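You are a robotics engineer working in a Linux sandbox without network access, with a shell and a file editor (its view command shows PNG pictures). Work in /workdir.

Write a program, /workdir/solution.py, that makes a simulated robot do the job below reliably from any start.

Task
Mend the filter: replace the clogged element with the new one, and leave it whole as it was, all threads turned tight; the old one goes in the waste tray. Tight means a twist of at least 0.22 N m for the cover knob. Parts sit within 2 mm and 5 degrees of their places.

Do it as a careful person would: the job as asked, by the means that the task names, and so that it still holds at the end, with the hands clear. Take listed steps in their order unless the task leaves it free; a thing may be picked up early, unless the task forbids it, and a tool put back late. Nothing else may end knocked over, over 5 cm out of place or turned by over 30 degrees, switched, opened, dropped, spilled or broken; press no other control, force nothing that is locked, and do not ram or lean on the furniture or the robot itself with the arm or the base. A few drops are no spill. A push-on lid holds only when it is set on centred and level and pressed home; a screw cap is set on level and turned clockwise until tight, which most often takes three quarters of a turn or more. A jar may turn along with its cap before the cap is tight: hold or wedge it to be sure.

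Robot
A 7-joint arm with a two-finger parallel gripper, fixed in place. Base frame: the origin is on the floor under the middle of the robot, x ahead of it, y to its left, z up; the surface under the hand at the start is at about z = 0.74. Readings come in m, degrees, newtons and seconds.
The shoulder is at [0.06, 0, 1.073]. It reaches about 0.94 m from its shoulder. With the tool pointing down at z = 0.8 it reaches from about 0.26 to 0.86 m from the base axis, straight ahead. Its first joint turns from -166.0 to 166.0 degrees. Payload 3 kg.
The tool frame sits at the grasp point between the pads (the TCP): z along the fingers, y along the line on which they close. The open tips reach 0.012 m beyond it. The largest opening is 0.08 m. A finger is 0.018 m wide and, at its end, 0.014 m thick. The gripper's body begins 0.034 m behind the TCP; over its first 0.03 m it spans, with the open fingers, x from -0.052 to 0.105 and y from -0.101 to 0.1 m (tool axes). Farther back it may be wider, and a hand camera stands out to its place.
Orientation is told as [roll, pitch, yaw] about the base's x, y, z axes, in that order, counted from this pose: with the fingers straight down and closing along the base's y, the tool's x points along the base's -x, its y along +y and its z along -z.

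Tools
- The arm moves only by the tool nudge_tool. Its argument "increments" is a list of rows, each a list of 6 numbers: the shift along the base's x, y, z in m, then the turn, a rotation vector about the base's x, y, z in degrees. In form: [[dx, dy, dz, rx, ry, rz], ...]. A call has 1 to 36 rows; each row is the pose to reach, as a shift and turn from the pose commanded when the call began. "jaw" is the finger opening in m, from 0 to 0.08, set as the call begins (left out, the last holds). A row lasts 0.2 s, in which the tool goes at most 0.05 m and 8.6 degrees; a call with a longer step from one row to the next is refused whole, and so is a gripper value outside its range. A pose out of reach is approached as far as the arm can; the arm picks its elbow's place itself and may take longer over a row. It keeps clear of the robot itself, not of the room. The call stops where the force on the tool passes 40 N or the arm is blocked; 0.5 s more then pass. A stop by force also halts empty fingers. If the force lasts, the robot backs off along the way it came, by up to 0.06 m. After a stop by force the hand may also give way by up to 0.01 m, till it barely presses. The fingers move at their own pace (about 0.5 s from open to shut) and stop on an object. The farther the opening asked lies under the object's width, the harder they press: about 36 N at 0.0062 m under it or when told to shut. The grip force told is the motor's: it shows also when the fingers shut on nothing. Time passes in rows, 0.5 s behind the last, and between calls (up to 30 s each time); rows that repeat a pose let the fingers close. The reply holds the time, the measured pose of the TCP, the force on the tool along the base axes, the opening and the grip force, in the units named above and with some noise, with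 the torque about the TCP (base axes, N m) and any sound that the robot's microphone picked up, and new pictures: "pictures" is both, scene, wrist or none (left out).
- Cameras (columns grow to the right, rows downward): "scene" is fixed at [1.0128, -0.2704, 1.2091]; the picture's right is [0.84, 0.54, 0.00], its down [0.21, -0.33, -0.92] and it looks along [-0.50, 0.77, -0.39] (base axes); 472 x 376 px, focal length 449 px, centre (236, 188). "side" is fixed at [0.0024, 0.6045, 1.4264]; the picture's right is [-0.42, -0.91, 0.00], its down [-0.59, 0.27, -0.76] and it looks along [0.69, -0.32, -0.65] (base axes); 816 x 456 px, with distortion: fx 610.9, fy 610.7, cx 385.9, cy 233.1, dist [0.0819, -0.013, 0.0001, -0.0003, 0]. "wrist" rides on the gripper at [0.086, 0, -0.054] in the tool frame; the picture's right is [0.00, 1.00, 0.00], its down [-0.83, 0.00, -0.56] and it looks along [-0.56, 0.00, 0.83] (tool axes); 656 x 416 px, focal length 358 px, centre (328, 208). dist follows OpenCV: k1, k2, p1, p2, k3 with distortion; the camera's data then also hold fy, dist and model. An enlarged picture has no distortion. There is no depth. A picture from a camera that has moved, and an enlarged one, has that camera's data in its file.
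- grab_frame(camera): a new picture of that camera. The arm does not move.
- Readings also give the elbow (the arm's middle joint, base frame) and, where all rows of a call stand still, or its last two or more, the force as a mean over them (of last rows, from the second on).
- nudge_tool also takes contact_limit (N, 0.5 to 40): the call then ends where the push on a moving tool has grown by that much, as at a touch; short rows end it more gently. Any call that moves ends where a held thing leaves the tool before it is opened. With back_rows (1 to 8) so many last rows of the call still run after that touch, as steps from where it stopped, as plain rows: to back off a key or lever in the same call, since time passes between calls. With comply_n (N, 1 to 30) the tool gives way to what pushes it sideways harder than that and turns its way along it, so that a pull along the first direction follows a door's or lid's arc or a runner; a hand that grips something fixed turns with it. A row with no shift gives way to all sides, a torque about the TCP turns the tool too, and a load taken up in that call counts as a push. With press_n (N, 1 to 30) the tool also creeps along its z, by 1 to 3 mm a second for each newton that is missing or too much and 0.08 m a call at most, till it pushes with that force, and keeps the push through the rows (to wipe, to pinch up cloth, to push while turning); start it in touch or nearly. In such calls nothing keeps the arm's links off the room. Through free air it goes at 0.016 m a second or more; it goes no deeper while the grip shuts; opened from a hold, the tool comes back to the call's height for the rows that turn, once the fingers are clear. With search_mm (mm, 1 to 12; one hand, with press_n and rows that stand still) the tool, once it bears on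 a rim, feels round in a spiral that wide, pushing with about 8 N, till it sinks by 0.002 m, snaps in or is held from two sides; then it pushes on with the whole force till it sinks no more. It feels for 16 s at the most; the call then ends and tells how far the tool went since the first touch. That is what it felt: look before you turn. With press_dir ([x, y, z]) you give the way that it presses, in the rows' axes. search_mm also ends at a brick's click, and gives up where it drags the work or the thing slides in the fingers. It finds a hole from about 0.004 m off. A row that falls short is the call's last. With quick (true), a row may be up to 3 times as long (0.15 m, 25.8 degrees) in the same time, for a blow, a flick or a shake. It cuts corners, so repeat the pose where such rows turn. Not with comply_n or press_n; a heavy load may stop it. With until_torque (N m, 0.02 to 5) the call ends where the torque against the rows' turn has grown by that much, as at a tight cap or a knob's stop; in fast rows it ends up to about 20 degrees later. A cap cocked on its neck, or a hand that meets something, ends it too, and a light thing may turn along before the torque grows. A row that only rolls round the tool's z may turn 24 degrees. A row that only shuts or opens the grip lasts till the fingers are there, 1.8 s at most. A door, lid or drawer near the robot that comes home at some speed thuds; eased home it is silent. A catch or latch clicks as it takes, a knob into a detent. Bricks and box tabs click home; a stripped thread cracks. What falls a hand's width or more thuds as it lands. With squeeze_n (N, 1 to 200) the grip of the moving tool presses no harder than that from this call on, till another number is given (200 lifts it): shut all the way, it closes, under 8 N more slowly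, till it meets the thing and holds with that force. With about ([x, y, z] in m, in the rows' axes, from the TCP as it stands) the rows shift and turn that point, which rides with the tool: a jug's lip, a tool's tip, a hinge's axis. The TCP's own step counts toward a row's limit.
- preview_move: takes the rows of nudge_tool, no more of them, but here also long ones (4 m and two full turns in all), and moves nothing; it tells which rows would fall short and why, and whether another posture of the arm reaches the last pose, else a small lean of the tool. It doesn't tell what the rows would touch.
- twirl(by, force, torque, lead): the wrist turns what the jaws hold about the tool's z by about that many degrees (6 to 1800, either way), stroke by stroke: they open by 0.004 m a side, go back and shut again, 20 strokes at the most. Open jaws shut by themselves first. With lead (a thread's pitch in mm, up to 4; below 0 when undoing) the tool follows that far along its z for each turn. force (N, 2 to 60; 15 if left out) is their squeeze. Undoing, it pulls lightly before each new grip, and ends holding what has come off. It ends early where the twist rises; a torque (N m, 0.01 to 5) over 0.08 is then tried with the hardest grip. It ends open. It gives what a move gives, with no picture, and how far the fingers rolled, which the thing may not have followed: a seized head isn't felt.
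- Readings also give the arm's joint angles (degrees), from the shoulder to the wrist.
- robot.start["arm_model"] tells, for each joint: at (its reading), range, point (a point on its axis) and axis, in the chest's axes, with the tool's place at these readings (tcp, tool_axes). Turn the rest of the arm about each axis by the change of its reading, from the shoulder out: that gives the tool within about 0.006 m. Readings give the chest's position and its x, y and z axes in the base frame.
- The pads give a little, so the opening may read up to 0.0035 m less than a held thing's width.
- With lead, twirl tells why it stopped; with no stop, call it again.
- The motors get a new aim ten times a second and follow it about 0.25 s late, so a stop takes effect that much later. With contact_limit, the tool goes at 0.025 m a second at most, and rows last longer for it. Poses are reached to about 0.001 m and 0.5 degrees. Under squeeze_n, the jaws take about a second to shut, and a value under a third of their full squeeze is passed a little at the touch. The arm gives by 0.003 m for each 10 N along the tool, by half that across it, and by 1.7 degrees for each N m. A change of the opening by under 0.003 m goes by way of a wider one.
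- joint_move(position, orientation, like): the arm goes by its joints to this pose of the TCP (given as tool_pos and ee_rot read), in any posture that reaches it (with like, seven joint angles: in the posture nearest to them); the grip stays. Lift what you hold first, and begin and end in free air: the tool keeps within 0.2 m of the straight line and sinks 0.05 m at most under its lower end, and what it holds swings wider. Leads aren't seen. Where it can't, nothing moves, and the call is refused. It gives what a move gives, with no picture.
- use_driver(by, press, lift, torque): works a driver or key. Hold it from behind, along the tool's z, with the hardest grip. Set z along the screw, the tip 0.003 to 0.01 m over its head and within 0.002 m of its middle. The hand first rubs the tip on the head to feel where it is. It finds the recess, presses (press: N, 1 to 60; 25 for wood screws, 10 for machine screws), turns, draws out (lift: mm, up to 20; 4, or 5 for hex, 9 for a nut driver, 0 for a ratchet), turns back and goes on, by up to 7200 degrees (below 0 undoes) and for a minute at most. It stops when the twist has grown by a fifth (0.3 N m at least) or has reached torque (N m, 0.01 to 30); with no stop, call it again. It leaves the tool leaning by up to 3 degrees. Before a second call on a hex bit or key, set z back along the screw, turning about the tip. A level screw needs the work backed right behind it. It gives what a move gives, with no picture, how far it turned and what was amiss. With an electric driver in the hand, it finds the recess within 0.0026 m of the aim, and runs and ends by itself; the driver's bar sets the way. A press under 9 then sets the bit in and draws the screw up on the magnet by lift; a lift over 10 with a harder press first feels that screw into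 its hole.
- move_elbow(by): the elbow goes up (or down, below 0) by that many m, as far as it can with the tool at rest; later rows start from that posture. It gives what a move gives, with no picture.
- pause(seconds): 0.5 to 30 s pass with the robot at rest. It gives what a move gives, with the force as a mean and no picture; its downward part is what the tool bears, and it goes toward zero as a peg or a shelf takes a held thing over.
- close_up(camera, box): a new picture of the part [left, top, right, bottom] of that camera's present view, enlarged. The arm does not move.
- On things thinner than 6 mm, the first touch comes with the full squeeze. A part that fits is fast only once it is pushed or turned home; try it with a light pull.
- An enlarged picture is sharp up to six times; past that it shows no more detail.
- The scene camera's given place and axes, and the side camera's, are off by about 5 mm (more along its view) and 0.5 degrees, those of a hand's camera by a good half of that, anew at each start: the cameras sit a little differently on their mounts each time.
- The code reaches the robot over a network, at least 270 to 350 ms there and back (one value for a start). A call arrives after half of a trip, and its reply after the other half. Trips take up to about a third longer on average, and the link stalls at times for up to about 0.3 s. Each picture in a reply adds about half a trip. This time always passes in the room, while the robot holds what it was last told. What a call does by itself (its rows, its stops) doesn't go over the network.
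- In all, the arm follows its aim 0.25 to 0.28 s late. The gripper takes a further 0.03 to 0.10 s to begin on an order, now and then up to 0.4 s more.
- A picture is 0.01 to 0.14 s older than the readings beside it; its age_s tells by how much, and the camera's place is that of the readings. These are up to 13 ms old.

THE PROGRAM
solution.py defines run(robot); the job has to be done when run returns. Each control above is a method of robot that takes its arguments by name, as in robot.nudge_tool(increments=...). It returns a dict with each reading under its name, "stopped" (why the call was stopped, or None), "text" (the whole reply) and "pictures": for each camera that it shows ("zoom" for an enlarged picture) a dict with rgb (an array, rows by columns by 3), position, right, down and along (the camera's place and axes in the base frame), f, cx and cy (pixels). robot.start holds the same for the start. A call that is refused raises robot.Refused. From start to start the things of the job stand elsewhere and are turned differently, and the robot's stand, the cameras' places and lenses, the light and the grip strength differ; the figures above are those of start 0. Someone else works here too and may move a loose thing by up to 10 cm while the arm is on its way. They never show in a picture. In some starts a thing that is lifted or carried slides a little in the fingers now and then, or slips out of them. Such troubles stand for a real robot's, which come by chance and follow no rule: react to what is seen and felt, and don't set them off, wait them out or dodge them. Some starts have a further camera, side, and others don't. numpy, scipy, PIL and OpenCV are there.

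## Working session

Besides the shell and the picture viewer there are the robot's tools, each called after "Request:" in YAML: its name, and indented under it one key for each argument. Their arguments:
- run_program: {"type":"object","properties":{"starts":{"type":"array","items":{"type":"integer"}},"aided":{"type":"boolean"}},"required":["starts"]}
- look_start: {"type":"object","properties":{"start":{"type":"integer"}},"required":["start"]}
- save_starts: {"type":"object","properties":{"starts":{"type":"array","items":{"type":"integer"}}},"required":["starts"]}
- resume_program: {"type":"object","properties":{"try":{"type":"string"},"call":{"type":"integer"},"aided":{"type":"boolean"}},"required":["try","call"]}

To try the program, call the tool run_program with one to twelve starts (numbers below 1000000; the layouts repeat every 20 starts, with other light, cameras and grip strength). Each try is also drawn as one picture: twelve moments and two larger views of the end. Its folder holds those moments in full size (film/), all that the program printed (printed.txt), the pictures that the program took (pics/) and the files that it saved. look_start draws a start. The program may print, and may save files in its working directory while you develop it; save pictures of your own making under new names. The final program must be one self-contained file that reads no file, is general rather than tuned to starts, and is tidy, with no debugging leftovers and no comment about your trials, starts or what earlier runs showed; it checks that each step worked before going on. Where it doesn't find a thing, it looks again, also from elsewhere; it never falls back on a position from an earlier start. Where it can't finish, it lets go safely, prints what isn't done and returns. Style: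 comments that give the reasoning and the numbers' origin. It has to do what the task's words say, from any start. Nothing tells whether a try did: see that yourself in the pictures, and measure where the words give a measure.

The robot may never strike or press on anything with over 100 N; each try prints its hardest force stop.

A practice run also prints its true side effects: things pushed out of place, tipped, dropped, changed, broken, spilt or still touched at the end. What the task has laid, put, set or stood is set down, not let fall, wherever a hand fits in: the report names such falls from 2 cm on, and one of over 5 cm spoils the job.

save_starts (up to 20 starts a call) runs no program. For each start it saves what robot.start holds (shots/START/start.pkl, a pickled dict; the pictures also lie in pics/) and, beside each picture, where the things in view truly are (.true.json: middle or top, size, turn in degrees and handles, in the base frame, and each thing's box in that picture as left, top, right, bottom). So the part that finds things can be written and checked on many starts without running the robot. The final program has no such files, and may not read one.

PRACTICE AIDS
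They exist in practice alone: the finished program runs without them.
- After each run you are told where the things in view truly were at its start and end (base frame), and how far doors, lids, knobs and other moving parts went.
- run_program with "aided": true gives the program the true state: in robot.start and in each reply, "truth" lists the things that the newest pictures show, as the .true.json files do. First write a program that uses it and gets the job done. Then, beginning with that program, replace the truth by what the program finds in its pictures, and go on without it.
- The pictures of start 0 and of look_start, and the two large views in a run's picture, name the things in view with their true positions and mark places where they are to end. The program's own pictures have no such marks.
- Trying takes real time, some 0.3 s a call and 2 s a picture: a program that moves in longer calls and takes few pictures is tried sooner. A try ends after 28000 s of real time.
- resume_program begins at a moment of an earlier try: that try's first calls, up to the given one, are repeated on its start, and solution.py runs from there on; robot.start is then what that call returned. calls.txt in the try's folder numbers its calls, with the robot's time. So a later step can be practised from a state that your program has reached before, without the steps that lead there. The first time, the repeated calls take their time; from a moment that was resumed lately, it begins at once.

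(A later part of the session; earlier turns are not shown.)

```bash
cd /workdir; cat src/a_head.py src/b_parts.py src/c_vision.py
```

```text
"""Replace the clogged element of a coolant filter.

The leaflet gives the build: element over the centre stud, cover over the
element, knob screwed onto the stud.  So: undo the knob, put knob and cover
aside, stand the old element in the tray, and build up again with the new one.

All four loose parts are bodies of revolution, so one edge model finds them on
the bench, on the stud and between the fingers.  Every part is looked at again
just before the fingers shut and just before it is fitted, because it may have
been moved or may have slid.  A dropped part is searched for, and stood up
again if it lies.  Lengths are in m, forces in N, angles in degrees.
"""
import math
from collections import namedtuple
from functools import cached_property

import cv2
import numpy as np
from scipy.ndimage import map_coordinates, maximum_filter1d
from scipy.optimize import least_squares
from scipy.spatial.transform import Rotation

MM = 0.001
UP = np.array([0.0, 0.0, 1.0])
REACH = 0.95            # from the base's axis, with the hand leaning out

# The middle of a part and the direction from its foot to its top.
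Pose = namedtuple("Pose", "mid axis")


class Dropped(Exception):
    """The part has left the fingers."""


class Stuck(Exception):
    """The job can't go on."""


def unit(v):
    return v / np.maximum(np.linalg.norm(v, axis=-1, keepdims=True), 1e-9)


def heading(yaw):
    return np.array([math.cos(math.radians(yaw)), math.sin(math.radians(yaw)), 0.0])


def bearing(v):
    return math.degrees(math.atan2(v[1], v[0]))


def wrap(angle):
    return (angle + 180) % 360 - 180


def tilt(axis):
    return math.degrees(math.acos(np.clip(axis[2], -1, 1)))


def lean(axis, yaw):
    """The angle from straight up to an axis, towards the heading yaw."""
    return math.degrees(math.atan2(axis @ heading(yaw), axis[2]))


def at_height(p, z):
    return np.array([p[0], p[1], z])


def apart(p, q):
    """Level distance between two points."""
    return math.hypot(p[0] - q[0], p[1] - q[1])


def grid(*axes):
    return np.stack(np.meshgrid(*axes, indexing="ij"), -1).reshape(-1, len(axes))


def circle(radius, z, count=24):
    a = np.linspace(0, 2 * np.pi, count, endpoint=False)
    return np.c_[radius * np.cos(a), radius * np.sin(a), z + 0 * a]


def span(half):
    """From -half to half, in steps of 6 mm at most."""
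    return np.linspace(-half, half, math.ceil(half / 0.003) + 1)


def level_axes(yaw):
    return np.array([heading(yaw), heading(yaw + 90), UP])


# ---------------------------------------------------------------- the parts
# All sizes were measured in enlarged pictures of the things.

class Part:
    """A body of revolution, given in mm as (radius, height above its foot).

    outer and bore are its profile, rings the circles that show as edges and
    walls (radius, from, to) the cylinders whose sides show as its outline.
    grip_at is the TCP's height over the foot for fitting it, and waist that
    for turning it over.  seat is the foot's height over the bench when it is
    fitted, and entry that at which it first needs to be in line.  rests are
    the tilts at which it stays on a level.
    """

    def __init__(self, name, colour, outer, bore, rings, walls, grip_at, waist, seat, entry, rests):
        self.name, self.colour, self.rests = name, colour, rests
        self.outer, self.bore = np.array(outer) * MM, np.array(bore) * MM
        self.rings, self.walls = np.array(rings) * MM, np.array(walls) * MM
        self.radius, self.height = self.outer.max(0)
        self.grip_at, self.waist, self.seat, self.entry = np.array([grip_at, waist, seat, entry]) * MM
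        self.reversible = outer[0][0] == outer[-1][0]

    def edges(self, out, above, spacing):
        """Edge points and their tangents, as an eye at (out, 0, above) sees
        them.  The origin is the part's middle, z its axis."""
        points = [circle(r, z, max(12, int(2 * np.pi * r / spacing))) for r, z in self.rings]
        tangents = [unit(np.cross(UP, ring)) for ring in points]
        for r, low, high in self.walls[self.walls[:, 0] < out]:
            z = np.arange(low + spacing / 2, high, spacing)
            for a in (math.acos(r / out), -math.acos(r / out)):
                points.append(np.c_[r * math.cos(a) + 0 * z, r * math.sin(a) + 0 * z, z])
                tangents.append(np.tile(UP, (len(z), 1)))
        points, tangents = np.vstack(points), np.vstack(tangents)
        # A point is hidden if its line of sight runs through the material.
        sight = unit([out, 0, above + self.height / 2] - points)
        probe = points[:, None] + sight[:, None] * np.geomspace(1.5 * MM, 0.07, 40)[:, None]
        r, z = np.hypot(probe[..., 0], probe[..., 1]), probe[..., 2]
        solid = ((r < np.interp(z, *self.outer.T[::-1], left=0, right=0) - 0.1 * MM)
                 & (r > np.interp(z, *self.bore.T[::-1]) + 0.1 * MM))
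        seen = ~solid.any(1)
        return points[seen] - UP * self.height / 2, tangents[seen]

    def surface(self, pose):
        heights = np.linspace(0, self.height, 7)
        points = np.vstack([circle(np.interp(z, *self.outer.T[::-1]), z - self.height / 2) for z in heights])
        return pose.mid + points @ facing_eye(*pose, np.zeros(3))[0]

    def extent(self, axis, way=-UP):
        """How far the part reaches from its middle in a direction."""
        c = (axis @ way)[..., None]
        r, z = self.outer.T
        return (r * np.sqrt(np.maximum(1 - c * c, 0)) + (z - self.height / 2) * c).max(-1)

    def distance(self, pose, points):
        """From the cylinder round the part to the nearest of the points."""
        along = (points - pose.mid) @ pose.axis
        across = np.linalg.norm(np.cross(points - pose.mid, pose.axis), axis=1)
        return np.maximum(across - self.radius, abs(along) - self.height / 2).min(initial=1)

    def bottom(self, pose):
        return pose.mid[2] - self.extent(pose.axis)

    def standing(self, xy, z):
        return Pose(at_height(xy, z + self.height / 2), UP)


def element(name, colour):
    return Part(name, colour,
                outer=[(18.6, 0), (20, 1.4), (20, 44.6), (18.6, 46)],
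                bore=[(11.5, 0), (10, 1.5), (10, 44.5), (11.5, 46)],
                rings=[(18.6, 0), (20, 1.4), (20, 4.5), (20, 41.5), (20, 44.6), (18.6, 46),
                       (10, 1.5), (10, 44.5)],
                walls=[(20, 1, 45)],
                grip_at=44, waist=23, seat=14, entry=38, rests=(0, 90))


OLD, NEW = element("clogged element", "dark"), element("new element", "pleated")
COVER = Part("cover", "metal",
             outer=[(29.5, 0), (30, 0.5), (30, 38), (28, 40), (14, 40.01), (14, 47), (13, 48)],
             bore=[(27.7, 0), (27.7, 36), (4.5, 36.01), (4.5, 47), (5.5, 48)],
             rings=[(30, 0.7), (27.7, 0.3), (30, 32), (30, 35), (30, 38), (28, 40),
                    (14, 40), (14, 47), (4.5, 47)],
             walls=[(30, 0.5, 38), (14, 40, 47)],
             grip_at=34, waist=24, seat=30, entry=60, rests=(0, 90, 180))
KNOB = Part("knob", "red",
            outer=[(9, 0), (10, 1), (10, 10), (17, 10.01), (18.2, 11.4), (18.2, 28.6), (17, 30)],
            bore=[(5.3, 0), (4.3, 1), (4.3, 29), (5.3, 30)],
            rings=[(10, 1), (4.3, 1), (18.2, 11.4), (18.2, 28.6), (17.1, 30), (4.3, 29)],
            walls=[(10, 1, 10), (18.3, 11.4, 28.6)],
            grip_at=22, waist=21, seat=78, entry=94, rests=(0, 50, 90, 180))

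BENCH = 0.74            # as the task gives it; measured again from the filter
STUD_TOP, WELL_RIM = 0.094, 0.038       # over the bench
THREAD_START = 0.087    # over the bench: where the loose knob's foot rests
THREAD_LEAD = 1.25      # mm a turn, as for any M8 thread
TRAY_FLOOR, TRAY_RIM, TRAY_HALF = 0.004, 0.03, np.array([0.075, 0.06])
LEAFLET_DEPTH, LEAFLET_HEIGHT = 0.19, 0.265
ROOM = 0.53             # round the filter: a wall is 0.64 m off, and the hand needs 0.11 m

# The fixed base as the hand has to avoid it, in axes ahead, left, up: plate,
# pipes, head and stud.
BASE = np.vstack([grid(span(0.05), span(0.068), [0.008]), grid(span(0.012), span(0.09), [0.035]),
                  circle(0.035, 0.03, 40), circle(0.027, WELL_RIM, 30)])
STUD = grid([0], [0], np.linspace(0.04, STUD_TOP, 10))


# ------------------------------------------------------------------- seeing

# A part in plain view rates about 0.8, the same part taken the wrong way round
# up to 0.65, and clutter about 0.4.
SURE, FAIR, GOOD = 0.7, 0.58, 0.5


class View:
    """One picture.  mount is the camera's error of place and turn, in its own
    axes; hidden are clouds of points (the fingers) that block the view, and
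    the well round the stud hides what is in it."""

    def __init__(self, picture, mount=np.zeros(6), hidden=(), stud=np.zeros(3)):
        self.picture, self.rgb = picture, picture["rgb"].astype(np.float32)
        self.f = picture["f"]
        self.centre = np.array([picture["cx"], picture["cy"]]) - 0.5
        self.hidden, self.stud = hidden, stud
        self.remount(mount)

    def remount(self, mount):
        given = unit(np.array([self.picture[k] for k in ("right", "down", "along")], float))
        self.eye = self.picture["position"] + mount[:3] @ given
        self.axes = Rotation.from_rotvec(-mount[3:]).as_matrix() @ given
        return self

    def own(self, points):
        return (points - self.eye) @ self.axes.T

    def project(self, points):
        q = self.own(points)
        return q[..., :2] / np.maximum(q[..., 2:], 0.01) * self.f + self.centre

    def on_plane(self, pixels, z):
        """Where the pixels' lines of sight meet the level z."""
        xy = (np.asarray(pixels, float) - self.centre) / self.f
        rays = xy @ self.axes[:2] + self.axes[2]
        return self.eye + rays * (z - self.eye[2]) / np.minimum(rays[..., 2:], -1e-3)

    def pixel_size(self, point):
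        return max(self.own(point)[2], 0.01) / self.f

    def sample(self, image, pixels, order=0):
        return map_coordinates(image, [pixels[..., 1], pixels[..., 0]], order=order)

    def cover_up(self, mask, points, value):
        hull = cv2.convexHull(np.round(self.project(points)).astype(np.int32))
        cv2.fillConvexPoly(mask, hull, value)

    @cached_property
    def clear(self):
        """1 where the picture shows the room and not the fingers."""
        mask = np.ones(self.rgb.shape[:2], np.float32)
        for points in self.hidden:
            self.cover_up(mask, points, 0)
        return cv2.erode(mask, np.ones((5, 5)), borderValue=0)

    @cached_property
    def colours(self):
        """Masks by colour.  Most of any picture is grey bench or wall, so the
        median takes out the colour cast and the brightness."""
        smooth = cv2.GaussianBlur(self.rgb, (0, 0), 0.8) + 2
        plain = smooth[np.ptp(smooth, axis=2) < 0.3 * smooth.max(2)]
        r, g, b = np.moveaxis(smooth / np.median(plain, axis=0), 2, 0)
        top, low = np.maximum(np.maximum(r, g), b), np.minimum(np.minimum(r, g), b)
        warm = g > 1.6 * b
        masks = {"red": (r > 1.9 * g) & ~warm & (r > 0.3),
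                 "orange": (r > 1.55 * g) & warm & (r > 0.6),
                 "yellow": (r > 0.95 * g) & (r < 1.45 * g) & (g > 1.9 * b) & (g > 0.15),
                 "green": (g > 1.25 * r) & (g > 1.05 * b) & (g > 0.2),
                 "paper": (low > 1.25) & (top < 1.35 * low),
                 "metal": (top < 1.45 * low) & (low > 0.35)}
        masks["dark"] = (top < 0.6) & ~masks["green"] & ~masks["yellow"] & ~masks["red"]
        masks["pleated"] = masks["dark"] | masks["yellow"]
        return {name: mask.astype(np.float32) * self.clear for name, mask in masks.items()}

    @cached_property
    def gradients(self):
        """Structure tensor of the log picture, so that shade does not weaken
        an edge: its sum, and the two parts that turn with twice the angle."""
        image = cv2.GaussianBlur(np.log(self.rgb + 20), (0, 0), 0.8)
        gx, gy = cv2.Sobel(image, -1, 1, 0) / 8, cv2.Sobel(image, -1, 0, 1) / 8
        xx, yy, xy = (gx * gx).mean(2), (gy * gy).mean(2), (gx * gy).mean(2)
        return xx + yy, xx - yy, 2 * xy

    @cached_property
    def faint(self):
        """The weakest slope that counts as an edge: well over the grain."""
        return max(0.010, 2.5 * float(np.sqrt(np.median(self.gradients[0]))))

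    @cached_property
    def edge_map(self):
        """0..1 per pixel on thinned edges, and their normals' doubled angle."""
        total, c, s = self.gradients
        slope, doubled = np.sqrt(total), np.arctan2(s, c)
        v, u = np.indices(total.shape, dtype=np.float32)
        du, dv = np.cos(doubled / 2), np.sin(doubled / 2)
        ridge = self.clear > 0
        for side in (1, -1):
            ridge &= slope >= cv2.remap(slope, u + side * du, v + side * dv, cv2.INTER_LINEAR)
        return ridge * np.clip(slope / self.faint - 0.5, 0, 1), doubled

    def near_edges(self, slack):
        """For 12 directions: is such an edge within slack pixels?"""
        strength, doubled = self.edge_map
        disc = cv2.getStructuringElement(cv2.MORPH_ELLIPSE, (2 * slack + 1,) * 2)
        along = [strength * (np.cos(doubled - k * np.pi / 6) > 0.8) for k in range(12)]
        return np.stack([cv2.GaussianBlur(cv2.dilate(a.astype(np.float32), disc), (0, 0), slack / 2)
                         for a in along])

    def edge_offsets(self, pixels, normals, reach):
        """From each pixel along its normal to the likeliest edge of that
        direction: the offset in pixels, and a weight (0 with no edge)."""
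        steps = np.arange(-reach - 1, reach + 1.01, 0.5)
        line = pixels[:, None] + normals[:, None] * steps[:, None]
        total, c, s = (self.sample(g, line, 1) for g in self.gradients)
        nx, ny = normals[:, :1], normals[:, 1:]
        across = (total + c * (nx * nx - ny * ny) + 2 * s * nx * ny) / 2
        slope = np.sqrt(np.maximum(across, 0))
        before, here, after = slope[:, :-2], slope[:, 1:-1], slope[:, 2:]
        peak = (here >= before) & (here > after) & (across > 0.8 * total)[:, 1:-1]
        offset = steps[1:-1] + 0.25 * (before - after) / np.minimum(before - 2 * here + after, -1e-9)
        weight = peak * np.clip(here / self.faint - 0.5, 0, 1) * (abs(offset) <= reach)
        weight = weight * self.sample(self.clear, line[:, 1:-1])
        best = (weight * here ** 0.25 * np.exp(-(offset / reach) ** 2)).argmax(1)
        rows = np.arange(len(best))
        return np.where(weight[rows, best] > 0, offset[rows, best], 0), weight[rows, best]


def facing_eye(mid, axis, eye):
    """The part's axes with x towards the eye, and the eye's x and z in them."""
    above = np.sum((eye - mid) * axis, -1)
    level = eye - mid - above[..., None] * axis + 1e-7
    x = unit(level)
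    return np.stack([x, np.cross(axis, x), axis + 0 * x], -2), np.linalg.norm(level, axis=-1), above


def outline(part, pose, view):
    """Edge points in the part's own axes, their pixels and their normals."""
    axes, out, above = facing_eye(*pose, view.eye)
    local, tangents = part.edges(out, above, 1.5 * MM)
    x, y, z = (pose.mid + local @ axes - view.stud).T
    shown = (np.hypot(x, y) > 0.025) | (z > WELL_RIM)
    local, tangents = local[shown], tangents[shown]
    points = pose.mid + local @ axes
    pixels = view.project(points)
    way = unit(view.project(points + MM * tangents @ axes) - pixels)
    return local, pixels, np.c_[-way[:, 1], way[:, 0]]


def quality(part, pose, view):
    """0..1: how well a pose explains a picture.  Half of its outline has to
    be in view, to lie on edges, and to enclose the part's colour."""
    _, pixels, normals = outline(part, pose, view)
    shown = view.sample(view.clear, pixels) > 0
    if shown.sum() < 20:
        return 0.0
    reach = max(1.3, 0.5 * MM / view.pixel_size(pose.mid))
    edges = view.edge_offsets(pixels[shown], normals[shown], reach)[1].mean()
    # At the fingers colours are mirrored, and the part overflows the picture.
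    if np.linalg.norm(pose.mid - view.eye) < 0.13:
        return edges * min(1, shown.mean() / 0.3)
    inside = np.zeros_like(view.clear)
    cv2.fillConvexPoly(inside, cv2.convexHull(pixels.astype(np.int32)), 1)
    inside = inside * view.clear > 0
    # Both elements have black ends; only the new one shows yellow pleats.
    yellow = view.colours["yellow"][inside].mean()
    if part is NEW and yellow < 0.04 or part is OLD and yellow > 0.08:
        return 0.0
    return edges * min(1, shown.mean() / 0.5) * min(1, view.colours[part.colour][inside].mean() / 0.65)


def refine(part, pose, views, slack, may_tilt=True):
    """Slide the model onto the pictures' edges, from up to slack away."""
    def moved(x):       # x counts in 5 mm and 0.1 rad, the changes to expect
        turn = 0.1 * may_tilt * x[3:]
        return Pose(pose.mid + 5 * MM * x[:3], unit(pose.axis + np.cross(turn, pose.axis)))

    def misfit(x, matches):
        trial, errors = moved(x), [x]
        for view, local, targets, normals, weight in matches:
            pixels = view.project(trial.mid + local @ facing_eye(*trial, view.eye)[0])
            errors.append(np.sum((pixels - targets) * normals, 1) * weight)
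        return np.concatenate(errors)

    x = np.zeros(6)
    for narrowing in (1, 0.7, 0.5, 0.35, 0.25, 0.2):
        matches = []
        for view in views:
            reach = max(1.5, slack * narrowing / view.pixel_size(pose.mid))
            local, pixels, normals = outline(part, moved(x), view)
            offset, weight = view.edge_offsets(pixels, normals, reach)
            matches.append((view, local, pixels + normals * offset[:, None], normals, weight * 3 / reach))
        x = least_squares(misfit, x, args=(matches,), loss="cauchy", max_nfev=6).x
    return moved(x)


def rank(part, mids, axes, view, slack, keep):
    """The best few of many poses, none of them close to a better one."""
    size = view.pixel_size(mids.mean(0))
    near = view.near_edges(max(1, round(slack / size)))
    frames, out, above = facing_eye(mids, axes, view.eye)
    # Poses seen under the same angle (in steps of 10 degrees) share an outline.
    angle = np.round(np.degrees(np.arctan2(above, out)) / 10)
    scores = np.zeros(len(mids))
    for a in np.unique(angle):
        group = np.flatnonzero(angle == a)
        local, tangents = part.edges(np.median(out[group]), np.median(above[group]), 5 * MM)
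        for some in np.array_split(group, len(group) // 2000 + 1):
            points = mids[some, None] + local @ frames[some]
            pixels = view.project(points)
            way = view.project(points + MM * tangents @ frames[some]) - pixels
            k = np.round(np.arctan2(way[..., 0], -way[..., 1]) * 12 / np.pi).astype(int) % 12
            u, v = (np.clip(np.round(pixels[..., i]).astype(int), 0, near.shape[2 - i] - 1) for i in (0, 1))
            shown = view.clear[v, u]
            scores[some] = (near[k, v, u] * shown).sum(1) / np.maximum(shown.sum(1), 0.5 * len(local))
    best = []
    while len(best) < keep and scores.max() > 0:
        i = scores.argmax()
        best.append(Pose(mids[i], axes[i]))
        scores[(np.linalg.norm(mids - mids[i], axis=1) < 3 * slack) & (axes @ axes[i] > 0.9)] = 0
    return best


def near(part, pose, view, spread, may_tilt=True, least=GOOD):
    """The part's pose within spread of where it is expected, or None."""
    sight, right = unit(pose.mid - view.eye), view.axes[0]
    steps = np.linspace(-spread, spread, 15)
    mids = pose.mid + grid(steps, steps, steps[3::4]) @ [right, np.cross(sight, right), sight]
    leans = np.radians([-12, 0, 12] if may_tilt else [0])
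    axes = Rotation.from_rotvec(np.outer(leans, right)).apply(pose.axis)
    starts = rank(part, np.tile(mids, (len(axes), 1)), axes.repeat(len(mids), 0), view, spread / 10, 4)
    fits = [refine(part, start, [view], spread / 6, may_tilt) for start in [pose] + starts]
    scores = [quality(part, fit, view) for fit in fits]
    return fits[np.argmax(scores)] if max(scores) > least else None


def directions(tilts):
    """Axes at these tilts from straight up, 15 degrees apart all round."""
    return np.vstack([circle(math.sin(t), math.cos(t), max(1, round(24 * math.sin(t))))
                      for t in np.radians(tilts)])


def scattered(part, view, floor, tilts):
    """Every pose resting on a level that the colours and edges leave open."""
    size = view.pixel_size(view.on_plane(view.centre, floor))
    k = max(3, int(part.radius / size))
    likely = cv2.blur(view.colours[part.colour], (k, k)) > 0.5
    # A round outline of radius k, in a window 3 k wide, covers 0.7 / k of it.
    likely &= cv2.blur(view.edge_map[0].astype(np.float32), (3 * k, 3 * k)) > 0.6 / k
    if part is NEW:
        likely &= cv2.blur(view.colours["yellow"], (2 * k, 2 * k)) > 0.03
    step = max(2, round(4 * MM / size))
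    pixels = np.argwhere(likely[::step, ::step])[:, ::-1] * step
    axes = directions(tilts)
    mids = np.vstack([view.on_plane(pixels, floor + part.extent(axis)) for axis in axes])
    return mids, axes.repeat(len(pixels), 0)


def filter_spots(view):
    """Places where a red knob stands over a green plate, the likeliest first.
    The leaflet shows such a thing too, but with paper all round it."""
    def share(colour, radius, z):
        pixels = view.project(spots[:, None] + circle(radius, z, 16))
        return view.sample(view.colours[colour], pixels).mean(1)

    head = KNOB.seat + KNOB.waist
    spots = view.on_plane(np.argwhere(view.colours["red"])[::3, ::-1], BENCH + head) - UP * head
    scores = (share("red", 0.014, head) * share("green", 0.042, 0.008)
              * (1 - 0.7 * share("paper", 0.1, 0)) * (np.hypot(*spots.T[:2]) < REACH))
    found = []
    while len(found) < 2 and scores.max(initial=0) > 0.12:
        near_best = np.linalg.norm(spots - spots[scores.argmax()], axis=1) < 0.06
        found.append(spots[near_best & (scores > 0.9 * scores.max())].mean(0))
        scores[near_best] = 0
    return found


def calibrate(sightings, stud):
    """The hand camera's mount and the stud's foot, such that knob and cover
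    stand on that stud.  A sighting holds a part's middle in the view's axes."""
    def misfit(x):
        errors = [x[:3] / (3 * MM), x[3:6] / math.radians(0.3)]     # as the task gives them
        for part, seen, view in sightings:
            q = view.remount(x[:6]).own(part.standing(x[6:], x[8] + part.seat).mid)
            # A fit is good to 0.4 pixels across the view and to 1 % along it.
            errors += [(q[:2] / q[2] - seen[:2] / seen[2]) * view.f / 0.4, [(q[2] / seen[2] - 1) / 0.01]]
        return np.concatenate(errors)

    x = least_squares(misfit, np.r_[np.zeros(6), stud], x_scale=MM, loss="soft_l1").x
    return x[:6], x[6:]


def rectangle(points):
    """Middle, yaw of the long side and half sizes of the box round points."""
    middle, sides, yaw = cv2.minAreaRect(points[:, :2].astype(np.float32))
    return np.array(middle), yaw + 90 * (sides[0] < sides[1]), np.sort(sides)[::-1] / 2


def plate_facing(view, stud):
    """The heading across the plate's pipes that leads away from the robot."""
    points = view.on_plane(np.argwhere(view.colours["green"])[:, ::-1], stud[2] + 0.008)
    yaw = rectangle(points[np.linalg.norm(points - stud, axis=1) < 0.09])[1] + 90
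    return wrap(yaw if heading(yaw) @ stud > 0 else yaw + 180)


def tray_outline(view, bench):
    """The rectangle round the largest orange patch, or None."""
    mask = cv2.morphologyEx(view.colours["orange"].astype(np.uint8), cv2.MORPH_CLOSE, np.ones((7, 7)))
    patches = cv2.findContours(mask, cv2.RETR_EXTERNAL, cv2.CHAIN_APPROX_SIMPLE)[0]
    if not patches:
        return None
    box = rectangle(view.on_plane(max(patches, key=cv2.contourArea)[:, 0], bench + 0.7 * TRAY_RIM))
    return box if box[2][0] > 0.025 else None      # the brass nuts are smaller


def leaflet_foot(view, stud, facing):
    """The ends of the edge on which the leaflet stands, right one first, or
    None.  The view looks along facing, so that edge is the paper's topmost."""
    # A sharp step in brightness tells the paper from a well lit patch of bench.
    grey = view.rgb.mean(2)
    steps = (grey[4:] > 1.3 * grey[:-4]) & (view.colours["paper"][4:] * view.colours["metal"][:-4] > 0)
    points = view.on_plane(np.argwhere(steps)[:, ::-1] + [0, 2], stud[2])
    points = points[np.linalg.norm(points - stud, axis=1) < 0.5]
    lines = []
    for yaw in facing + np.arange(-40, 41, 1.0):
        ahead = (points - stud) @ heading(yaw)
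        counts = [(abs(ahead - d) < 3 * MM).sum() for d in np.arange(0.06, 0.4, 3 * MM)]
        lines.append((max(counts), yaw, 0.06 + 3 * MM * np.argmax(counts)))
    _, yaw, distance = max(lines)
    ahead, left, _ = level_axes(yaw) @ (points - stud).T
    left = left[abs(ahead - distance) < 4 * MM]
    if len(left) < 200:      # some 3 pixels a column, so about 7 cm of edge
        return None
    return [stud + [distance, end, 0] @ level_axes(yaw) for end in np.percentile(left, [1, 99])]
```

```bash
cd /workdir; cat src/d_hand.py
```

```text
# ----------------------------------------------------------------- the hand

PALM = 0.034            # the gripper's body begins this far behind the TCP
LOWEST = 0.017          # TCP over the bench that keeps leaning fingertips clear
LEANS = (-33, 55)       # beyond these pitches the body meets the bench first
SQUEEZE = 30            # firm, and about what a weak gripper gives
HARD_SQUEEZE = 36       # the full squeeze, as the task gives it
TOUCH = 4               # well over the noise of the force reading
ELBOW_UP = (-20, 0, 135, 0, 65, 0)      # joints 2 to 7, fingers down and the arm in one plane


def orientation(yaw, pitch):
    """From fingers down: pitch lifts the camera, which then looks along yaw."""
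    return Rotation.from_euler("yz", np.stack([pitch, yaw], -1), degrees=True)


def tool_axes(turn):
    return turn.apply(np.diag([-1.0, 1.0, -1.0]))


def finger_boxes(opening):
    """(lowest, highest) corners in tool axes: the tips, then their shanks."""
    return [np.sort([[-x, side * (opening / 2 + inner), back], [x, side * (opening / 2 + outer), front]], 0)
            for x, inner, outer, back, front in ((0.009, 0, 0.015, -0.012, 0.012),
                                                 (0.011, 0.003, 0.027, -PALM, -0.008))
            for side in (1, -1)]


def clearance(place, turn, opening, points):
    """The hand's distance from the nearest of the points, negative inside."""
    palm = [[-0.035, -0.101, -0.25], [0.035, 0.101, -PALM]]
    camera = [[-0.052, -0.06, -0.25], [0.105, 0.06, -0.04]]
    boxes = np.array(finger_boxes(opening) + [palm, camera])
    local = ((points - place) @ tool_axes(turn).T)[:, None]
    gaps = np.maximum(boxes[:, 0] - local, local - boxes[:, 1])
    return (np.linalg.norm(np.maximum(gaps, 0), axis=2) + np.minimum(gaps.max(2), 0)).min(initial=1)


class Hand:
    """Moves to absolute poses.  The robot takes steps from the pose that it
    was last told, which it doesn't report, so that aim is tracked here."""

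    def __init__(self, robot):
        self.robot, self.reading = robot, robot.start
        self.mount = np.zeros(6)
        self.holding = False
        self.aim, self.aim_turn = self.place, self.turn
        _, self.pitch, self.yaw = self.reading["ee_rot"]

    @property
    def place(self):
        return np.array(self.reading["tool_pos"])

    @property
    def turn(self):
        return Rotation.from_euler("xyz", self.reading["ee_rot"], degrees=True)

    def call(self, control, **arguments):
        """Returns why the call was stopped, or an empty text."""
        self.reading = getattr(self.robot, control)(**arguments)
        stopped = self.reading["stopped"] or ""
        # The joints stick by about 1 mm, so making up the whole error would
        # hunt; half of it a call settles.  A large error means a stop.
        error = self.place - self.aim
        self.aim = self.aim + error * (1 if stopped or np.linalg.norm(error) > 5 * MM else 0.5)
        if (self.turn * self.aim_turn.inv()).magnitude() > math.radians(0.7):
            self.aim_turn = self.turn
        if (self.turn * orientation(self.yaw, self.pitch).inv()).magnitude() > math.radians(3):
            _, self.pitch, self.yaw = self.reading["ee_rot"]
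        # Shut to under 12 mm, the fingers hold nothing, or only the stud.
        if self.holding and (self.reading["width"] < 0.012 or "left the tool" in stopped):
            raise Dropped
        return stopped

    def swing(self, place, yaw):
        """The shortest turn to yaw that keeps the last joint off its stops."""
        low, high = self.robot.start["arm_model"]["range"][6]
        roll = self.reading["joint angles"][6] + wrap(bearing(place) - bearing(self.aim))
        short = wrap(yaw - self.yaw)
        ways = [short] if abs(short) < 10 else [short, short - math.copysign(360, short)]
        return min(ways, key=lambda way: max(low + 25 - (roll - way), roll - way - high + 25, 0))

    def route(self, place, yaw, pitch):
        """Legs (x, y, z, yaw, pitch) straight to a pose.  A leaning hand that
        swings round winds the wrist up, so it swings upright."""
        end = self.yaw + self.swing(place, yaw)
        upright = [[*self.aim, self.yaw, 0], [*place, end, 0]] if abs(end - self.yaw) > 30 else []
        return [[*self.aim, self.yaw, self.pitch], *upright, [*place, end, pitch]]

    def steps(self, legs, pace, twist):
        """Poses along the legs, no more than pace and twist apart."""
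        corners = np.array([[*self.aim, self.yaw, self.pitch], *legs])
        lengths = [max(np.linalg.norm(leg[:3]) / pace, np.linalg.norm(leg[3:]) / twist, 1)
                   for leg in np.diff(corners, axis=0)]
        return np.vstack([np.linspace(a, b, math.ceil(n) + 1)[1:] for a, b, n in zip(corners, corners[1:], lengths)])

    def increments(self, steps):
        turns = (orientation(*steps.T[3:]) * self.aim_turn.inv()).as_rotvec(degrees=True)
        for before, turn in zip(turns, turns[1:]):      # past a half turn, keep the sense
            turn[:] = min(turn, turn - 360 * unit(turn), key=lambda t: np.linalg.norm(t - before))
        rows = np.c_[steps[:, :3] - self.aim, turns]
        # A move that fell short may leave the hand askew, and the first row too long.
        lead_in = np.linspace(0, rows[0], math.ceil(np.linalg.norm(turns[0]) / 8), endpoint=False)[1:]
        return np.vstack([lead_in, rows]).tolist()

    def follow(self, legs, pace=0.03, touch=None):
        """Go along the legs, pace a row; False if stopped or out of reach."""
        steps = self.steps(legs, pace, 6.5)
        # 26 rows keep a call's turn under a half turn.
        for some in np.array_split(steps, math.ceil(len(steps) / 26)):
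            rows, (*place, self.yaw, self.pitch) = self.increments(some), some[-1]
            self.aim, self.aim_turn = np.array(place), orientation(self.yaw, self.pitch)
            stopped = self.call("nudge_tool", increments=rows, **({"contact_limit": touch} if touch else {}))
            if stopped or "out of reach" in self.reading["text"]:
                return False
        return True

    def move(self, place, pace, touch=None):
        return self.follow([[*place, self.yaw, self.pitch]], pace, touch)

    def rise(self, z, touch=None):
        return self.aim[2] > z - 2 * MM or self.move(at_height(self.aim, z), 0.015, touch)

    def reaches(self, place, yaw, pitch):
        """Whether the arm gets there from above, with a tenth more lean to
        spare, and can rise and stand upright again."""
        legs = self.route(place + 0.06 * UP, yaw, pitch)
        legs += [[*(place + above * UP), legs[-1][3], share * pitch]
                 for above, share in ((0, 1), (0, 1.1), (0.1, 1), (0.1, 0))]
        text = self.robot.preview_move(increments=self.increments(self.steps(legs, 0.2, 30)))["text"]
        return "fall short" not in text

    def straighten(self):
        """Long rolls swing the elbow out, which costs the wrist range."""
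        if abs(self.reading["joint angles"][2]) > 15:
            self.call("move_elbow", by=0.3)

    def wound_up(self):
        """Whether the last move fell short for the arm's posture, not its length."""
        return any(why in self.reading["text"] for why in ("at its end", "robot's body"))

    def jump(self, place, yaw, pitch, **posture):
        """Go by the joints; False if the arm finds no way there."""
        try:
            self.call("joint_move", position=place.tolist(), orientation=[0, pitch, yaw], **posture)
        except self.robot.Refused:
            return False
        return True

    def unwind(self, z):
        """Take an easy posture, at a height z that is free all round."""
        self.rise(z)
        yaw = float(np.clip(bearing(self.aim), -60, 60))     # farther round stands the robot's mast
        easy = dict(place=at_height(0.45 * heading(yaw), z), yaw=yaw, pitch=0, like=[yaw, *ELBOW_UP])
        if self.jump(**easy):
            return
        # An arm hooked round the mast has to go over its top, 1.6 m up, with the fingers raised.
        for over in [bearing(self.aim) + turn for turn in (0, -25, 25, -50, 50)]:
            if self.jump(at_height(0.2 * heading(over), 1.85), over, -130) and self.jump(**easy):
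                return

    def stay(self, rows=3, **arguments):
        return self.call("nudge_tool", increments=[[0.0] * 6] * rows, **arguments)

    def open(self, opening=0.08):
        self.holding = False
        if abs(self.reading["width"] - opening) > 2 * MM:
            self.stay(jaw=opening)

    def shut(self, width):
        """Grip; False if what is between the fingers isn't that wide."""
        self.stay(5, jaw=0, squeeze_n=SQUEEZE)
        # The pads give, so the opening may read up to 3.5 mm under the width.
        self.holding = abs(self.reading["width"] - width) < 4 * MM
        return self.holding

    def regrip(self, place, yaw, opening):
        """Open, roll back round a fixed thing, and shut hard on it."""
        self.open(opening)
        for _ in range(2):      # the second time takes out what the roll has shifted
            self.follow([[*place, self.yaw + wrap(yaw - self.yaw), 0]], 0.01)
        self.stay(5, jaw=0, squeeze_n=HARD_SQUEEZE)

    def roll(self, by):
        """Turn the upright hand, at half the pace that a plain roll may have."""
        turns = np.linspace(0, by, math.ceil(abs(by) / 12) + 1)[1:]
        self.yaw += by
        self.aim_turn = orientation(self.yaw, 0)
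        self.call("nudge_tool", increments=[[0, 0, 0, 0, 0, turn] for turn in turns.tolist()])

    def torque(self):
        """What resists a clockwise turn, in N m."""
        self.call("pause", seconds=0.5)
        return self.reading["ft_torque"][2]

    def twirl(self, **arguments):
        self.holding = False
        stopped = self.call("twirl", **arguments)
        self.aim, self.aim_turn, self.yaw = self.place, self.turn, self.reading["ee_rot"][2]
        return stopped

    def look(self, stud, past_fingers=True):
        picture = self.robot.grab_frame(camera="wrist")["pictures"]["wrist"]
        fingers = [self.place + grid(*box.T) @ tool_axes(self.turn)
                   for box in finger_boxes(self.reading["width"]) if past_fingers]
        return View(picture, self.mount, fingers, stud)

    def camera_offset(self, distance, yaw, pitch):
        """From a point to the TCP, for the point to show at that distance a
        little over the picture's middle, clear of the fingers and their load."""
        camera, sight = np.array([0.086, 0, -0.054]), np.array([-0.47, 0, 0.88])
        return -(camera + distance * sight) @ tool_axes(orientation(yaw, pitch))
```

```bash
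cd /workdir; sed -n 1,330p src/e_job.py
```

```text
# ------------------------------------------------------------------ the job

OVER_ALL = LEAFLET_HEIGHT + 0.1     # a move by the joints may sink 0.05 m
TRIES = 16              # righting a dropped part takes up to three of them
TIGHT = 0.22            # N m, as the task asks
# Against the seated knob the wrist shakes, and one torque reading scatters by
# up to this much.  A stop by torque thus comes early, and only finds the seat.
SCATTER = 0.19


def opening_for(part):
    return min(0.08, 2 * part.radius + 0.02)


def rest_pitch(part, angle):
    """The hand's pitch for setting down a part that sits in the fingers at
    this angle, and a cost that grows with the handling still to come."""
    rests = {0: 0, 180: 0 if part.reversible else 80, 90: 40, -90: 40}
    if part is OLD:
        rests = dict.fromkeys(rests, 0)     # it may lie in the tray
    options = []
    for rest, cost in rests.items():
        wanted = wrap(rest - angle)
        pitch = float(np.clip(wanted, *LEANS))
        # The knob topples soonest, at 27 degrees; this allows half of that.
        options.append((cost + 3 * abs(wanted - pitch) + 0.02 * abs(pitch), pitch))
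    return min(options)


class Job:
    def __init__(self, robot):
        self.robot, self.hand = robot, Hand(robot)
        self.stud = np.array([0, 0, BENCH])     # its axis, at the bench's level
        self.facing = 0.0
        self.leaflet = self.tray = None
        self.poses = {}         # where each part was last seen
        self.seats = {}         # where each sat in the filter, seen from the grip
        self.grip = None        # the held part, and its pose in the tool's axes
        self.missed = []        # place, yaw and pitch of grips that failed
        self.fallen = None      # a part that was dropped and not yet picked up

    @property
    def bench(self):
        return self.stud[2]

    # -- keeping clear

    def on_stud(self, pose):
        return apart(pose.mid, self.stud) < 0.012

    def seated(self, part, pose):
        """A part that isn't home stands 7 mm or more too high, on a rim or on
        the thread's start; it can't be too low."""
        proud = pose.mid[2] - part.height / 2 - part.seat - self.bench
        return self.on_stud(pose) and min(tilt(pose.axis), 180 - tilt(pose.axis)) < 5 and proud < 3 * MM

    def leaflet_points(self):
        if not self.leaflet:
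            return np.zeros((0, 3))
        right, left = self.leaflet
        slope = heading(bearing(left - right) - 90) * LEAFLET_DEPTH + UP * LEAFLET_HEIGHT
        # Its ends may have been out of view, so it is taken half as wide again.
        shares = grid(np.linspace(-0.25, 1.25, 60), np.linspace(0, 1, 40))
        return right + shares @ [left - right, slope]

    def under_leaflet(self, points):
        if not self.leaflet:
            return np.zeros(len(points), bool)
        right, left = self.leaflet
        along, towards, _ = level_axes(bearing(left - right)) @ (points - right).T
        return (towards < 0) & (along > 0) & (along < apart(left, right))

    def obstacles(self, part):
        """Points on everything known, but for this part."""
        clouds = [self.stud + BASE @ level_axes(self.facing), self.leaflet_points()]
        if part not in self.poses or not self.on_stud(self.poses[part]):
            clouds.append(self.stud + STUD)
        if self.tray:
            middle, yaw = self.tray
            (a, b), z = TRAY_HALF, [TRAY_RIM]
            rim = np.vstack([grid(span(a), [-b, b], z), grid([-a, a], span(b), z)])
            clouds.append(middle + rim @ level_axes(yaw))
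        return np.vstack(clouds + [other.surface(pose) for other, pose in self.poses.items() if other is not part])

    def travel(self, place, yaw, pitch=0):
        """Go in an arch to over a place.  A load is kept low, where a fall does
        least harm: it clears everything by 2 cm, twice what it may slide.  The
        empty hand, which may be after a lost part, stays over the whole filter."""
        hand = self.hand
        part = self.grip and self.grip[0]
        points = self.obstacles(part)

        def lowest(step):
            turn = orientation(*step[3:])
            close = points[np.hypot(*(points - step[:3]).T[:2]) < 0.3]
            floor = self.bench if part else max(step[2], self.bench + KNOB.seat + KNOB.height + 0.042)
            for z in floor + np.arange(0, 0.26, 0.005):
                room = [clearance(at_height(step, z), turn, hand.reading["width"], close)]
                if part:
                    pose = self.carried(at_height(step, z), turn)
                    room += [part.distance(pose, close), part.bottom(pose) - self.bench]
                if min(room) > 0.02:
                    break
            return z

        steps = hand.steps(hand.route(place, yaw, pitch), 0.025, 6)
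        # The arm cuts corners, so it goes up a step early and down a step late.
        z = maximum_filter1d([lowest(step) for step in steps], 3) if part else [lowest(step) for step in steps]
        steps[:, 2] = np.minimum(np.maximum.accumulate(z), np.maximum.accumulate(z[::-1])[::-1])
        hand.rise(steps[0, 2])
        return hand.follow(steps)

    # -- looking

    def look_at(self, point, distance, yaw=None, pitch=0):
        yaw = self.facing if yaw is None else yaw
        place = point + self.hand.camera_offset(distance, yaw, pitch)
        radius = math.hypot(*place[:2])
        place[:2] *= np.clip(radius, 0.33, 0.79) / radius       # well inside the reach
        while clearance(place, orientation(yaw, pitch), 0.08, self.leaflet_points()) < 0.025:
            place += 0.01 * (UP - heading(self.facing))
        if not self.travel(place, yaw, pitch) and self.hand.wound_up():
            self.hand.unwind(self.bench + OVER_ALL)
            self.travel(place, yaw, pitch)
        self.hand.straighten()
        return self.hand.look(self.stud)

    def search_views(self, centre):
        """A wide view of a place, then views round it, then from aside."""
        axes = level_axes(self.facing)
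        for ahead, left, swing in ((0, 0, 0), (0, 0.22, 0), (0, -0.22, 0), (-0.18, 0, 0),
                                   (0, 0, 70), (0, 0, -70), (-0.1, 0.35, 0), (-0.1, -0.35, 0)):
            x, y, _ = axes @ (centre - self.stud) + [ahead, left, 0]
            # From this far off, the camera may stand 0.13 m beyond the spot.
            spot = self.stud + [x, np.clip(y, 0.13 - ROOM, ROOM - 0.13), 0] @ axes
            yield self.look_at(spot, 0.32, self.facing + swing)

    def find_filter(self):
        def rough_places():
            for camera in ("wrist", "scene"):
                yield from filter_spots(View(self.robot.start["pictures"][camera]))
            for self.facing in (0, 40, -40, 80, -80):
                yield from filter_spots(self.look_at(at_height(0.6 * heading(self.facing), BENCH), 0.45))

        for rough in rough_places():
            self.facing = bearing(rough)
            # From this height the hand passes over the leaflet, not yet found.
            survey = self.look_at(rough + 0.04 * UP, 0.38)
            if any(self.measure_filter(survey, spot) for spot in filter_spots(survey)[:1]):
                return
        raise Stuck("the filter wasn't found")

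    def measure_filter(self, survey, stud):
        """Look at it from all sides; that calibrates the hand camera too."""
        def sight(view, spread):     # the knob hides a third of the cover
            poses = {part: near(part, part.standing(stud, stud[2] + part.seat), view, spread, False, least)
                     for part, least in ((KNOB, GOOD), (COVER, 0.8 * GOOD))}
            return [(part, view.own(pose.mid), view) for part, pose in poses.items() if pose]

        sightings = sight(survey, 0.015)
        if not sightings:
            return False
        self.facing = plate_facing(survey, stud)
        self.leaflet = leaflet_foot(survey, stud, self.facing)
        for swing, pitch in ((0, 0), (70, 0), (-70, 0), (0, -35)):
            view = self.look_at(stud + 0.08 * UP, 0.17, self.facing + swing, pitch)
            if np.linalg.norm(view.eye - stud) < 0.3:       # else the arm didn't get there
                sightings += sight(view, 0.012)
            mount, stud = calibrate(sightings, stud)
            self.hand.mount = mount
        if len(sightings) < 6:
            self.hand.mount = np.zeros(6)
            return False
        self.stud = stud
        for part in (KNOB, COVER, OLD):
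            self.poses[part] = part.standing(stud, self.bench + part.seat)
        return True

    def find_tray(self):
        start = self.tray[0] if self.tray else self.stud
        for view in self.search_views(start):
            last = start
            for _ in range(4):      # aim at what shows of it, till all of it does
                box = tray_outline(view, self.bench)
                if box is None:
                    break
                middle = at_height(box[0], self.bench)
                if apart(middle, last) < 0.02 and np.all(abs(box[2] - TRAY_HALF - 0.005) < 0.015):
                    self.tray = middle, box[1]
                    return
                view, last = self.look_at(middle, 0.3), middle
        raise Stuck("the waste tray wasn't found")

    def guesses(self, part, view, floor, tilts):
        """Poses that explain one view, the best first."""
        mids, axes = scattered(part, view, floor, tilts)
        free = ~self.under_leaflet(mids) & (np.linalg.norm(mids - self.stud, axis=1) < ROOM)
        starts = rank(part, mids[free], axes[free], view, 3 * MM, 8) if free.any() else []
        # It may also hang on the stud, at any height and askew.
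        mids = self.stud + grid([0], [0], np.arange(part.seat, 0.1, 3 * MM) + part.height / 2)
        axes = directions([0, 12, 25, 180])
        starts += rank(part, np.tile(mids, (len(axes), 1)), axes.repeat(len(mids), 0), view, 3 * MM, 2)
        fits = [refine(part, start, [view], 4 * MM) for start in starts]
        rated = sorted(((quality(part, fit, view), fit) for fit in fits), key=lambda r: -r[0])
        # One view tells the distance to 1 cm; lower still, it is a picture on the leaflet.
        return [fit for score, fit in rated if score > GOOD and part.bottom(fit) > self.bench - 0.015]

    def confirm(self, part, rivals, view):
        """One view leaves the distance open, and which end is which; a second
        one from aside settles both."""
        if not part.reversible:
            rivals = rivals + [Pose(rivals[0].mid, -rivals[0].axis)]
        for swing in (50, -50):
            views = [view, self.look_at(rivals[0].mid, 0.18, bearing(view.axes[2]) + swing)]
            poses = [near(part, guess, views[1], 0.02) for guess in rivals]
            poses = [refine(part, pose, views, 3 * MM) for pose in poses if pose]
            scores = [np.mean([quality(part, pose, v) for v in views]) for pose in poses]
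            if max(scores, default=0) > FAIR:
                return poses[np.argmax(scores)]
        return None

    def search(self, part, centre):
        for view in self.search_views(centre):
            # At rest on the bench first, then leaning on something.
            for floor, tilts in ((0, part.rests), (0.012, range(15, part.rests[-1] + 1, 15))):
                guesses = self.guesses(part, view, self.bench + floor, tilts)
                while guesses:
                    spot = guesses[0].mid
                    pose = self.confirm(part, [g for g in guesses if apart(g.mid, spot) < 0.04][:3], view)
                    if pose:
                        return pose
                    guesses = [g for g in guesses if apart(g.mid, spot) >= 0.04]
        raise Stuck(f"the {part.name} wasn't found")

    def locate(self, part):
        """Look where the part was last, and search if it isn't there."""
        last = self.poses.get(part)
        least = FAIR if part.reversible else SURE
        pose = last and near(part, last, self.look_at(last.mid, 0.18), 0.01, least=least)
        pose = pose or self.search(part, last.mid if last else self.stud)
        if part.reversible and pose.axis[2] < 0:
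            pose = Pose(pose.mid, -pose.axis)
        self.poses[part] = pose
        return pose

    # -- picking up and putting down

    def carried(self, place, turn):
        """The held part's pose with the hand there, by the last look at it."""
        mid, axis = self.grip[1]
        return Pose(place + mid @ tool_axes(turn), axis @ tool_axes(turn))

    def load(self):
        return self.grip[0], self.carried(self.hand.place, self.hand.turn)

    def note_grip(self, part, pose):
        axes = tool_axes(self.hand.turn)
        self.grip = part, Pose(axes @ (pose.mid - self.hand.place), axes @ pose.axis)

    def check_grip(self):
        """Look at the held part, which may have slid; None if it isn't made out."""
        part, expected = self.load()
        view = self.hand.look(self.stud, past_fingers=False)
        pose = near(part, expected, view, 0.008) or near(part, expected, view, 0.018)
        if pose:
            self.note_grip(part, pose)
        return pose

    def grip_angle(self):
        """The held part's lean when the fingers point straight down."""
        axis = self.grip[1].axis
        angle = math.degrees(math.atan2(-axis[0], -axis[2]))
        return angle if abs(angle) > 2 else 0       # the fit is good to 1 degree

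    def release(self):
        part, self.poses[part] = self.load()
        self.grip = None
        self.hand.open(opening_for(part))

    def grip_place(self, part, pose, yaw, pitch):
        in_line = abs(lean(pose.axis, yaw) - pitch) < 10
        height = part.grip_at if in_line else part.waist
        if part is OLD and not self.on_stud(pose):
            height = min(height, part.height - 0.01)
        place = pose.mid + pose.axis * (height - part.height / 2)
        back = -tool_axes(orientation(yaw, pitch))[2]
        behind = (pose.mid - place) @ back + part.extent(pose.axis, back)
        place = place + back * max(0, behind - PALM + 0.005)
        floor = STUD_TOP - PALM + 0.003 if self.on_stud(pose) else LOWEST
        return at_height(place, max(place[2], self.bench + floor))

    def plan_grip(self, part, pose):
        """(yaw, pitch, opening) that has room and leaves the least to do."""
        off_level = min(tilt(pose.axis), 180 - tilt(pose.axis))
        if self.on_stud(pose) and off_level < 6:
            return self.facing, 0, opening_for(part)
        # The pads have to meet the round side, so the axis lies between them.
        yaws = self.facing + np.arange(0, 360, 15) if off_level < 6 else bearing(pose.axis) + np.array([0, 180])
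        points = self.obstacles(part)
        points = points[np.linalg.norm(points - pose.mid, axis=1) < 0.25]
        plans = []
        for yaw in yaws:
            angle = lean(pose.axis, yaw) if off_level > 6 else 180 * round(tilt(pose.axis) / 180)
            for pitch in {0, -15, 20, 40, *LEANS, np.clip(angle, *LEANS)}:
                place = self.grip_place(part, pose, yaw, pitch)
                cost = rest_pitch(part, angle - pitch)[0] + 0.03 * abs(wrap(yaw - self.facing)) + 0.1 * abs(pitch)
                cost += 10 * (part is not OLD and abs(angle - pitch) > 5)       # needs a second grip
                cost += 20 * sum(apart(place, p) < 0.02 and abs(wrap(yaw - y)) < 20 and abs(pitch - n) < 10
                                 for p, y, n in self.missed)
                for extra, opening in ((0, opening_for(part)), (3, 2 * part.radius + 0.008)):
                    room = clearance(place, orientation(yaw, pitch), opening, points)
                    plans.append((cost + extra + max(0, 8 - room / MM) ** 2, yaw, pitch, opening))
        for _, yaw, pitch, opening in sorted(plans)[:60]:
            if self.hand.reaches(self.grip_place(part, pose, yaw, pitch), yaw, pitch):
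                return yaw, pitch, opening
        raise Stuck(f"the {part.name} is out of reach")

    def grasp(self, part, pose):
        """Shut the fingers on a part, if it is still there when they come."""
        hand = self.hand
        yaw, pitch, opening = self.plan_grip(part, pose)
        hand.open(opening)
        place = self.grip_place(part, pose, yaw, pitch)
        self.missed.append((place, yaw, pitch))     # till it has worked
        self.travel(place, yaw, pitch)
        if not all(hand.move(place + above * UP, pace=0.005, touch=TOUCH) for above in (0.03, 0.012, 0)):
            if hand.place[2] > place[2] + 4 * MM:
                return False
        pose = near(part, pose, hand.look(self.stud, past_fingers=False), 0.008)
        if not pose:
```

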